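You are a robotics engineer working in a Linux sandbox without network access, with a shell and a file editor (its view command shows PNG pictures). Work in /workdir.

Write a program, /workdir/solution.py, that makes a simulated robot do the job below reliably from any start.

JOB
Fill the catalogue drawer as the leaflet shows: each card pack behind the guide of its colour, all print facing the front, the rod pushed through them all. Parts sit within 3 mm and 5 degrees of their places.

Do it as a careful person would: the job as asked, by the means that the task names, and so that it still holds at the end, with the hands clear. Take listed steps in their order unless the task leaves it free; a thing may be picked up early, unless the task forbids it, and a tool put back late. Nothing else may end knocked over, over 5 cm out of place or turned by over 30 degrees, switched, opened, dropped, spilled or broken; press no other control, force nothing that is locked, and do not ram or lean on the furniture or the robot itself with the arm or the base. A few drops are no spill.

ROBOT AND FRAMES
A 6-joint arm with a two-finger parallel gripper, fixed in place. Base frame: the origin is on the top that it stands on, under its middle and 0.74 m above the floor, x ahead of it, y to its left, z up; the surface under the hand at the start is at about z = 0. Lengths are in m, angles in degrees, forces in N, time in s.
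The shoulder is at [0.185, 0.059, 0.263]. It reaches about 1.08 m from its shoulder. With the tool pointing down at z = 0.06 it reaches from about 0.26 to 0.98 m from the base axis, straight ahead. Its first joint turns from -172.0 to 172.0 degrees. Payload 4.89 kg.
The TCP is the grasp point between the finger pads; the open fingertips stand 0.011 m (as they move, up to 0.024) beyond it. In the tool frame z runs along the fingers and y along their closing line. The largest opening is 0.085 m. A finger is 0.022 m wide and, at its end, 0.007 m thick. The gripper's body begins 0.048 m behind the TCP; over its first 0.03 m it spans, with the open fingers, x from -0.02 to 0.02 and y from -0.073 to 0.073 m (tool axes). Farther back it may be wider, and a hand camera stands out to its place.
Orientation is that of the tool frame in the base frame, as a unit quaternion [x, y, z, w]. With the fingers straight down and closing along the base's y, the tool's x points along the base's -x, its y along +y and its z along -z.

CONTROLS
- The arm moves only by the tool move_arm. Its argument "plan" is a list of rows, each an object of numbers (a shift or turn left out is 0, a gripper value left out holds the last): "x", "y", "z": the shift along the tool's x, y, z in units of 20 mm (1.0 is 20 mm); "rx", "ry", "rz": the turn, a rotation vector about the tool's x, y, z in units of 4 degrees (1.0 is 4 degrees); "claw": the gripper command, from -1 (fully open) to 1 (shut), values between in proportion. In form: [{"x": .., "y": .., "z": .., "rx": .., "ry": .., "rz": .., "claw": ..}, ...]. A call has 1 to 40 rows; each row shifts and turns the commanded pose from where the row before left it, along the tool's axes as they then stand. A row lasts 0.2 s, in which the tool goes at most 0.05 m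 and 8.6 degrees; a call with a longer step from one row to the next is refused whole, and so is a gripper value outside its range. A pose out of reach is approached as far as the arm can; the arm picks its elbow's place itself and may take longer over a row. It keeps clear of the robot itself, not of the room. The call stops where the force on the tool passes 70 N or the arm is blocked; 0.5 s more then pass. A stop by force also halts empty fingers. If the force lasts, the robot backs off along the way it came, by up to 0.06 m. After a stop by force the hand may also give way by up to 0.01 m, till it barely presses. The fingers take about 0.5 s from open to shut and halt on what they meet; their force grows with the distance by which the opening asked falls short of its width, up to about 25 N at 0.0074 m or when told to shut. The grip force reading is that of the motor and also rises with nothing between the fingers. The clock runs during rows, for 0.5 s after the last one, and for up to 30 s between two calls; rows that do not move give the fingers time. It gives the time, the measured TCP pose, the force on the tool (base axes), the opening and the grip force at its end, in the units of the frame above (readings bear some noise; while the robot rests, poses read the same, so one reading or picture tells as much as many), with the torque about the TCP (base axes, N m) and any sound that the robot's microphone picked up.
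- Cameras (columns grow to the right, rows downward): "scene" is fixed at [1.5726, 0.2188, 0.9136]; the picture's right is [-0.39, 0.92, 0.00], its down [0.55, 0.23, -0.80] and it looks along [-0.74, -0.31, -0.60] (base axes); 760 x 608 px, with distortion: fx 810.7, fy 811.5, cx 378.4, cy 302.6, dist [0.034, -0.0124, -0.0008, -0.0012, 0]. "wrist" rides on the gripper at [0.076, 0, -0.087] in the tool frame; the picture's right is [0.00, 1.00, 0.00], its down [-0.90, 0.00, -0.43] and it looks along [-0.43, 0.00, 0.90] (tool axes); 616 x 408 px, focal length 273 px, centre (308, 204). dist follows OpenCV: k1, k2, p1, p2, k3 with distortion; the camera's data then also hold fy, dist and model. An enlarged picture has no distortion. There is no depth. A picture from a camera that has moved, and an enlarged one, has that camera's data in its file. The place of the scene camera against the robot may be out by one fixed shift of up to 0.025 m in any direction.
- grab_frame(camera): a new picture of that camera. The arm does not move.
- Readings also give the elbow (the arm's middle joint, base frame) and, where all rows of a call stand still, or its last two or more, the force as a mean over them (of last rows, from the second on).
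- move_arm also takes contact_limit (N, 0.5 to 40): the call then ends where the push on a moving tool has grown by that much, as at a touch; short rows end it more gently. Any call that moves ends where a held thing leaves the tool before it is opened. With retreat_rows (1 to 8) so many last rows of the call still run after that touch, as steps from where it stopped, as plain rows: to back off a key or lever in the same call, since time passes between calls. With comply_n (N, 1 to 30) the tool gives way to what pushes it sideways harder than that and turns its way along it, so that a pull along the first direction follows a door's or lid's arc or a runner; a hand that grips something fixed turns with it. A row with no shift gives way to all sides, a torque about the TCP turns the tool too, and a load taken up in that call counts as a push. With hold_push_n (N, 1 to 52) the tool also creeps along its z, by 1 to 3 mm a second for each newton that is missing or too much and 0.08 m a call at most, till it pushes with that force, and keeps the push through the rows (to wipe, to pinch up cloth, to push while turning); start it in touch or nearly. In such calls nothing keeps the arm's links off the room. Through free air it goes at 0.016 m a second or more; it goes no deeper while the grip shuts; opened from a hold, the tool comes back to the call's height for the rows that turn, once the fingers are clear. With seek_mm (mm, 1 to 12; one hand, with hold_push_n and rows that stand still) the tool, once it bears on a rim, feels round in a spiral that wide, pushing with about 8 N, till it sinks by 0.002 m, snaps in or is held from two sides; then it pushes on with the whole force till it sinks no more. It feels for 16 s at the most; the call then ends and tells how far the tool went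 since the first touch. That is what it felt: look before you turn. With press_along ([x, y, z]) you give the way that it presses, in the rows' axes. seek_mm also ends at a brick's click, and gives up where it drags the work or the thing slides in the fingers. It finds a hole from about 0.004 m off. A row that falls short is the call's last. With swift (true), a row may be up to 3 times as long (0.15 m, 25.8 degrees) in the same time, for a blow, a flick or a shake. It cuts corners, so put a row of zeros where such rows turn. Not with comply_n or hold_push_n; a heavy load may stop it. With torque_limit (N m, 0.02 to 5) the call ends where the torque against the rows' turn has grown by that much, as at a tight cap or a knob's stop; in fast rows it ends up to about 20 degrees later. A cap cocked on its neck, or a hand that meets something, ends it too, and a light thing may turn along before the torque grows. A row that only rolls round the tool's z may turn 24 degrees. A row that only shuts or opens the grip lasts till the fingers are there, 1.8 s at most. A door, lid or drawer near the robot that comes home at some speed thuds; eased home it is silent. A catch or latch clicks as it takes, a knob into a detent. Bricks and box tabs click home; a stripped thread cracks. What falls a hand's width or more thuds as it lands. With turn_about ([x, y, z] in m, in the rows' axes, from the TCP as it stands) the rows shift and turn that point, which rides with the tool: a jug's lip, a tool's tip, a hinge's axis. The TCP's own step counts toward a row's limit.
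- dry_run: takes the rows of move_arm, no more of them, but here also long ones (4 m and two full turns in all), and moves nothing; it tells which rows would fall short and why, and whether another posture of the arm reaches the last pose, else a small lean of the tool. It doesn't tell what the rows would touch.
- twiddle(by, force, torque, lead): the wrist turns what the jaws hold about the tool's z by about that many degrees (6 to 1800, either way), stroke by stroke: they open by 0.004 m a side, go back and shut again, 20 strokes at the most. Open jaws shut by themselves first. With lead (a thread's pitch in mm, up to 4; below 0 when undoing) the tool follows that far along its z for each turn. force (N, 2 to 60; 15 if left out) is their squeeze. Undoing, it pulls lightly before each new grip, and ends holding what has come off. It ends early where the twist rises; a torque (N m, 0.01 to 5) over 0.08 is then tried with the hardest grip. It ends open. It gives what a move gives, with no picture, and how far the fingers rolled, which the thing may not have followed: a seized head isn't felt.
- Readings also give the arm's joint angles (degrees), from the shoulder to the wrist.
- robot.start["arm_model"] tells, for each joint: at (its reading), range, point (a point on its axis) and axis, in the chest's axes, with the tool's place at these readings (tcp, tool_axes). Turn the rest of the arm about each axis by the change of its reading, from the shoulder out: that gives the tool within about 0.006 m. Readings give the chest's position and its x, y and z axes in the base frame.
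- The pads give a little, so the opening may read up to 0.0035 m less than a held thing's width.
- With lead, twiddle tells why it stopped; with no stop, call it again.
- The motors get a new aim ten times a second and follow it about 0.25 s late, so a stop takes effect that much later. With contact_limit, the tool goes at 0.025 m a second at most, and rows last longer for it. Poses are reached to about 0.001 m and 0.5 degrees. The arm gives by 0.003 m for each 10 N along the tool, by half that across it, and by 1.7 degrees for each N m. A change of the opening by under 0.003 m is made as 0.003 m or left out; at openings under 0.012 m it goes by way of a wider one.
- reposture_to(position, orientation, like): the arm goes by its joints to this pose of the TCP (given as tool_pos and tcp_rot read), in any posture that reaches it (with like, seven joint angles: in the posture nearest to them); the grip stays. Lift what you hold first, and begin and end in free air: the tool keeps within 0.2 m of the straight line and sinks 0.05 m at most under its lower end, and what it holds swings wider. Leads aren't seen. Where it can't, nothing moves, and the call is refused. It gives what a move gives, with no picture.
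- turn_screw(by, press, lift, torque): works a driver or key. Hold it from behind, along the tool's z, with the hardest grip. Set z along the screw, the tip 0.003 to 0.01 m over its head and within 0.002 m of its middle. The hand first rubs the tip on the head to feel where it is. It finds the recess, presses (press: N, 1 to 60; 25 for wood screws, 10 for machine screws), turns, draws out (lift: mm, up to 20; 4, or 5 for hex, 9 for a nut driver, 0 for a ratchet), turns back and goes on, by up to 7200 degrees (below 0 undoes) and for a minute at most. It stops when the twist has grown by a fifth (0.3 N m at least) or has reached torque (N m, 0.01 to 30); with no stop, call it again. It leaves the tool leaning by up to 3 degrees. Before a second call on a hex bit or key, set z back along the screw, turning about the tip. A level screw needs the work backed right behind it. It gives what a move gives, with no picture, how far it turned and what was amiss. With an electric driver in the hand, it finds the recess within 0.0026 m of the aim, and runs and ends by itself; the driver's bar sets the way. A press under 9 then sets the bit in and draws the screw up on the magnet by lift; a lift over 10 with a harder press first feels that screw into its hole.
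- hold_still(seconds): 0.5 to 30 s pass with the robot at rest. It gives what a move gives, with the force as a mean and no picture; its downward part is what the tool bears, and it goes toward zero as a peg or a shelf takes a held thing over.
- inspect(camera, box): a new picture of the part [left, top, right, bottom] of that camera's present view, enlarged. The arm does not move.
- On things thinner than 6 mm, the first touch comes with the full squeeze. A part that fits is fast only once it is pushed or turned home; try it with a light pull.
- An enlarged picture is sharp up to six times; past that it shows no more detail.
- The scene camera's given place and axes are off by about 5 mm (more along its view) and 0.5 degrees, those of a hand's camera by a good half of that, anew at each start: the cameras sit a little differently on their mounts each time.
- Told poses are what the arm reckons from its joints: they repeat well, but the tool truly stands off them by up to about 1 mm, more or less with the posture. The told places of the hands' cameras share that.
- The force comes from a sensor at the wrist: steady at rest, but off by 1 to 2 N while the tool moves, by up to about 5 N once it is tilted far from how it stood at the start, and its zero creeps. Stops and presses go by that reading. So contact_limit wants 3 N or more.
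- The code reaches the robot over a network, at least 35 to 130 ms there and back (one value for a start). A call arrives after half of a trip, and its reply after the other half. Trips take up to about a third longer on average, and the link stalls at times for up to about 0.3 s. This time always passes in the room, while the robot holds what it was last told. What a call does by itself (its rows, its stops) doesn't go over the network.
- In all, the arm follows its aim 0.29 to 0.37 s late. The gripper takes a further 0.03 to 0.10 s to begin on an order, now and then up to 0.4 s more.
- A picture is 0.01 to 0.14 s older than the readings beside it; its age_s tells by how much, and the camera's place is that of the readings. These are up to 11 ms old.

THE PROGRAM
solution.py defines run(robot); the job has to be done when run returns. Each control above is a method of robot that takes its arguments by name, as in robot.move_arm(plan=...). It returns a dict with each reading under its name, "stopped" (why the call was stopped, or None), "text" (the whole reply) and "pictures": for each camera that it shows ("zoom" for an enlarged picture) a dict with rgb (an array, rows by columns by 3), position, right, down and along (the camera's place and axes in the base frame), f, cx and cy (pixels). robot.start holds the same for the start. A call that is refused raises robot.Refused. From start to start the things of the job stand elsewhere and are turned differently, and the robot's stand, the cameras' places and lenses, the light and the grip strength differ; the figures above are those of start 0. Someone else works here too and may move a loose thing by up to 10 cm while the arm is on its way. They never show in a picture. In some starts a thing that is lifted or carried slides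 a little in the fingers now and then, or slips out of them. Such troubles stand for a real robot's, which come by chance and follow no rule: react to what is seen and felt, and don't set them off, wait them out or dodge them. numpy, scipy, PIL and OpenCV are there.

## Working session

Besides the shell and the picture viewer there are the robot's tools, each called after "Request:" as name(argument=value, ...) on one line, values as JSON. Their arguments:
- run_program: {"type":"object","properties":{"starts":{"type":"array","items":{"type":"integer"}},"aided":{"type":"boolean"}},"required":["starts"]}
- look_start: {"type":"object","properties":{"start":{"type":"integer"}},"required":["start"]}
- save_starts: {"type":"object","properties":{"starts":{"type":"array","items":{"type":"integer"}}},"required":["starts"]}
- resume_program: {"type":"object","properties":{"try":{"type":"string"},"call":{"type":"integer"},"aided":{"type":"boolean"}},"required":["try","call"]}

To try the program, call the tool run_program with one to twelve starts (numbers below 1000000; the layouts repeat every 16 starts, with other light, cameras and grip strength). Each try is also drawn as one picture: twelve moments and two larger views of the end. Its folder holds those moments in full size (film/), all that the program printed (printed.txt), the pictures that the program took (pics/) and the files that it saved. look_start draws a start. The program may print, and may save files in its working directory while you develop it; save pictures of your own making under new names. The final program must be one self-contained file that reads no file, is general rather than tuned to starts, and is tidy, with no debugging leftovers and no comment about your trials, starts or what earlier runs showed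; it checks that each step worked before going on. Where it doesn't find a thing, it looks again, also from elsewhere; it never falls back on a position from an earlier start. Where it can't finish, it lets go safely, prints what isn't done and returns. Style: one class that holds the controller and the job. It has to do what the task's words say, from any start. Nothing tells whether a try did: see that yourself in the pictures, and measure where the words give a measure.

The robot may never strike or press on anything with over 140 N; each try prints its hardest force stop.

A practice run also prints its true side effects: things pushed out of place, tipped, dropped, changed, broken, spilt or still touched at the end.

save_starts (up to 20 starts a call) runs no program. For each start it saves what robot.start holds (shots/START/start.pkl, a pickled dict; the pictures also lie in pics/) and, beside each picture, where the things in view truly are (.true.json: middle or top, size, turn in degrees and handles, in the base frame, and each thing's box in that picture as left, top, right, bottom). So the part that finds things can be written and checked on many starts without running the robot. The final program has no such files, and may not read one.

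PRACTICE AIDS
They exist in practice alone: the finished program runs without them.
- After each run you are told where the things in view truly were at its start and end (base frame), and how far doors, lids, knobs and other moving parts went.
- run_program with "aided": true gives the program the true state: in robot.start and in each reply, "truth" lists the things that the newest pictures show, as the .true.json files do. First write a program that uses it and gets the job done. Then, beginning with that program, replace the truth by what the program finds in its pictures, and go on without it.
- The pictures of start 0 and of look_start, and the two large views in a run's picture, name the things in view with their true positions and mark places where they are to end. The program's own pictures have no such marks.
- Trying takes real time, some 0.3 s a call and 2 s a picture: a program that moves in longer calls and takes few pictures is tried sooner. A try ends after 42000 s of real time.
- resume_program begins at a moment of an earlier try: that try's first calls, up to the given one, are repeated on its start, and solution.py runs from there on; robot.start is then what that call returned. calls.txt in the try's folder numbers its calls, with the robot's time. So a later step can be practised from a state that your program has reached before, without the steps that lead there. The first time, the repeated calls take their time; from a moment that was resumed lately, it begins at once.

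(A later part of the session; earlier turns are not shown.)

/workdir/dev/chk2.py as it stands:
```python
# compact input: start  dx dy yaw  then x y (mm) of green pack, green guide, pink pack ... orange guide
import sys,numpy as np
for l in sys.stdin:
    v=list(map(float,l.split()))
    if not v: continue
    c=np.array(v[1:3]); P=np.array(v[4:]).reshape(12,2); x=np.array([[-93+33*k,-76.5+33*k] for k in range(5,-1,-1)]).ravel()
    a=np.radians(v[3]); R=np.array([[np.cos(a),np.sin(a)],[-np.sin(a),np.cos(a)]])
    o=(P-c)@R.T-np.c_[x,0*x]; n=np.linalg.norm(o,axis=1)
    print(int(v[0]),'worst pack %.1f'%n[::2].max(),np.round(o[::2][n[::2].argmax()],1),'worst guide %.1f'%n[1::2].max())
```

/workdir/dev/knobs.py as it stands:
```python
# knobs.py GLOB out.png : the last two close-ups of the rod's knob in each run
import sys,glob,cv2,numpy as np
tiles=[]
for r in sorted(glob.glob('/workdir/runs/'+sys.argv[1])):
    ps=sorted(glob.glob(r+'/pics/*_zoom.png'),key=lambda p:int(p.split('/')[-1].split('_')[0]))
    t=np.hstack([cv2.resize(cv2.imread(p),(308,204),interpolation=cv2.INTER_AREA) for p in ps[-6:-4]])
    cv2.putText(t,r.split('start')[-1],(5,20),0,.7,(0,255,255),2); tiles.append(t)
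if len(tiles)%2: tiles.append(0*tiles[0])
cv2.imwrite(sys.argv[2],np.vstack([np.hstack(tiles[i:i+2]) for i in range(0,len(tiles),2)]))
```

```bash
cd /workdir; python3 dev/chk2.py <<'E'
357 485 -416 -174 412 -423 397 -426 446 -421 430 -423 479 -417 463 -420 511 -414 495 -415 544 -410 528 -412 577 -407 560 -407
358 462 -324 153 398 -291 383 -284 427 -306 413 -299 456 -321 442 -313 486 -336 472 -328 516 -351 502 -343 545 -365 530 -359
359 460 -352 176 388 -347 372 -346 421 -350 404 -349 454 -352 437 -351 487 -355 470 -353 519 -356 503 -356 553 -359 536 -358
360 434 -350 -166.6 364 -366 349 -370 397 -359 380 -363 429 -351 412 -356 461 -344 444 -347 492 -335 477 -340 525 -328 509 -332
361 495 -351 178 423 -349 407 -347 456 -349 439 -349 489 -351 472 -350 522 -352 505 -351 554 -353 538 -353 587 -355 571 -355
362 447 -366 159 380 -339 364 -334 410 -352 396 -346 441 -363 426 -358 472 -376 457 -369 503 -388 488 -381 534 -398 518 -393
363 434 -355 177 362 -350 346 -350 395 -352 379 -352 428 -355 412 -354 461 -357 445 -355 493 -358 477 -357 527 -360 510 -360
364 453 -286 177 381 -282 365 -282 414 -284 398 -284 447 -286 431 -286 481 -288 464 -287 513 -289 497 -289 546 -291 529 -290
365 514 -336 166 444 -320 428 -315 477 -326 460 -323 509 -335 492 -332 540 -343 524 -339 572 -351 557 -347 605 -359 589 -354
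366 425 -336 169 354 -322 339 -319 387 -328 370 -326 419 -335 403 -332 451 -342 435 -338 484 -347 468 -345 517 -354 501 -351
367 507 -251 167 437 -233 421 -231 468 -241 453 -238 501 -250 485 -246 533 -256 518 -254 566 -265 549 -261 598 -272 581 -269
370 459 -265 164 390 -244 374 -240 421 -255 406 -251 453 -263 437 -260 485 -274 469 -268 516 -282 501 -277 548 -291 533 -288
E
python3 dev/knobs.py '097_start*' /tmp/k.png; cmp solution.py runs/097_start370/solution.py && echo same
```

```text
357 worst pack 1.5 [ 1.3 -0.7] worst guide 1.7
358 worst pack 1.2 [ 0.4 -1.1] worst guide 1.4
359 worst pack 1.1 [-0.1  1.1] worst guide 1.1
360 worst pack 1.2 [ 0.1 -1.2] worst guide 1.2
361 worst pack 1.2 [0.9 0.8] worst guide 1.4
362 worst pack 1.3 [ 0.3 -1.3] worst guide 0.8
363 worst pack 1.2 [ 0.2 -1.2] worst guide 1.1
364 worst pack 1.2 [-1.1  0.5] worst guide 1.3
365 worst pack 1.4 [-0.2  1.4] worst guide 1.5
366 worst pack 1.0 [0.3 0.9] worst guide 1.0
367 worst pack 1.8 [ 0.3 -1.8] worst guide 1.0
370 worst pack 1.6 [-0.5  1.5] worst guide 2.0
same
```

View /tmp/k.png

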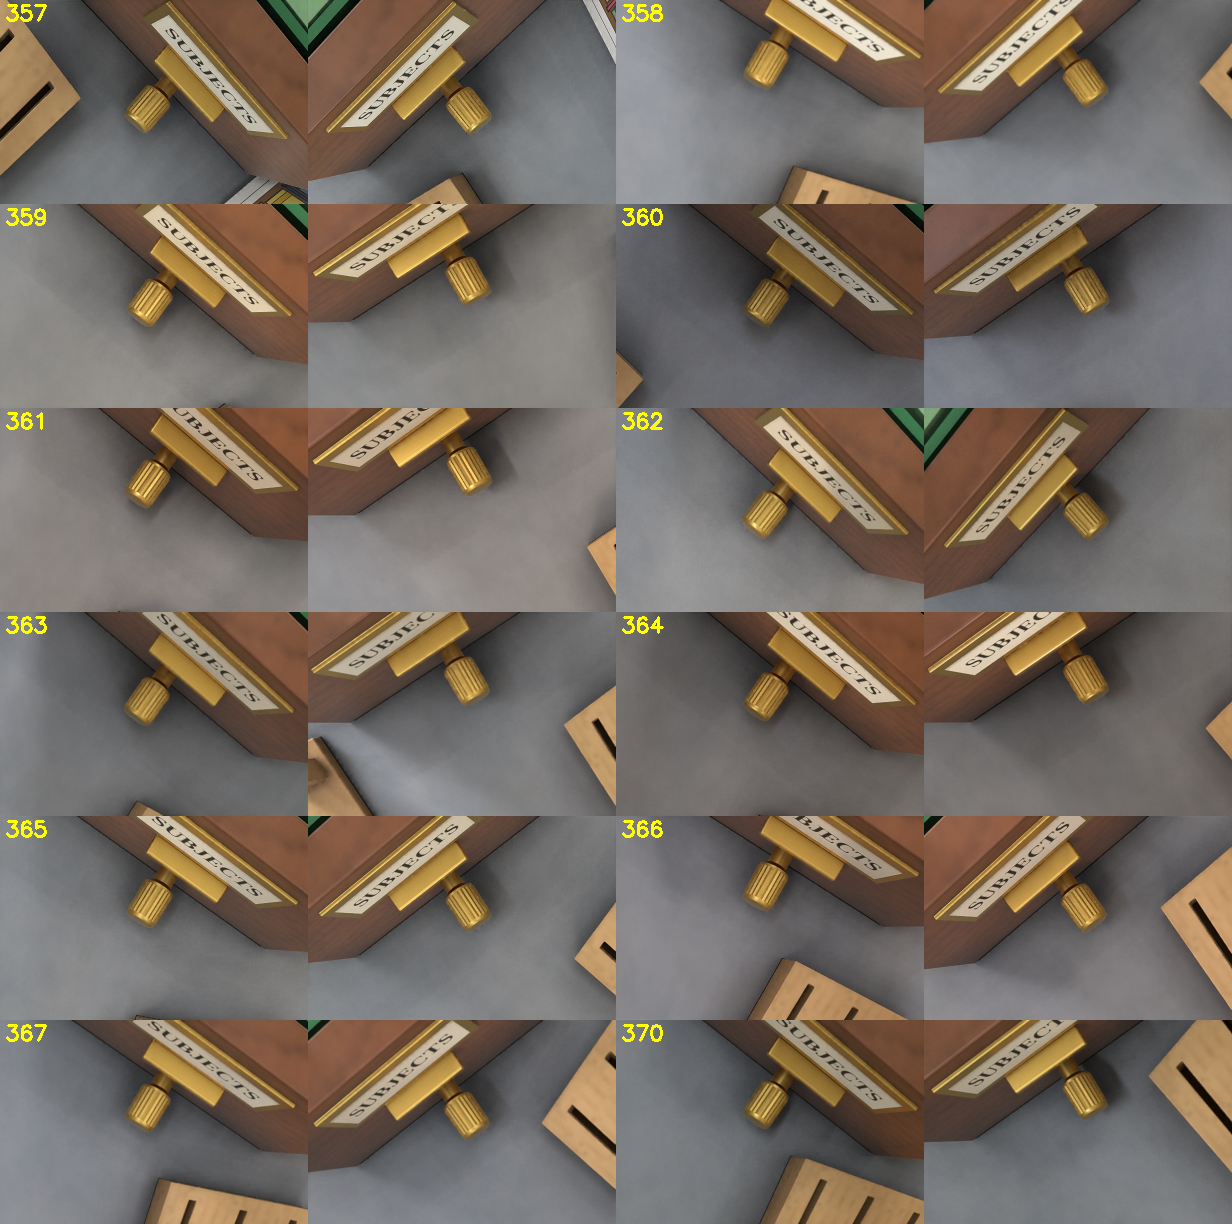

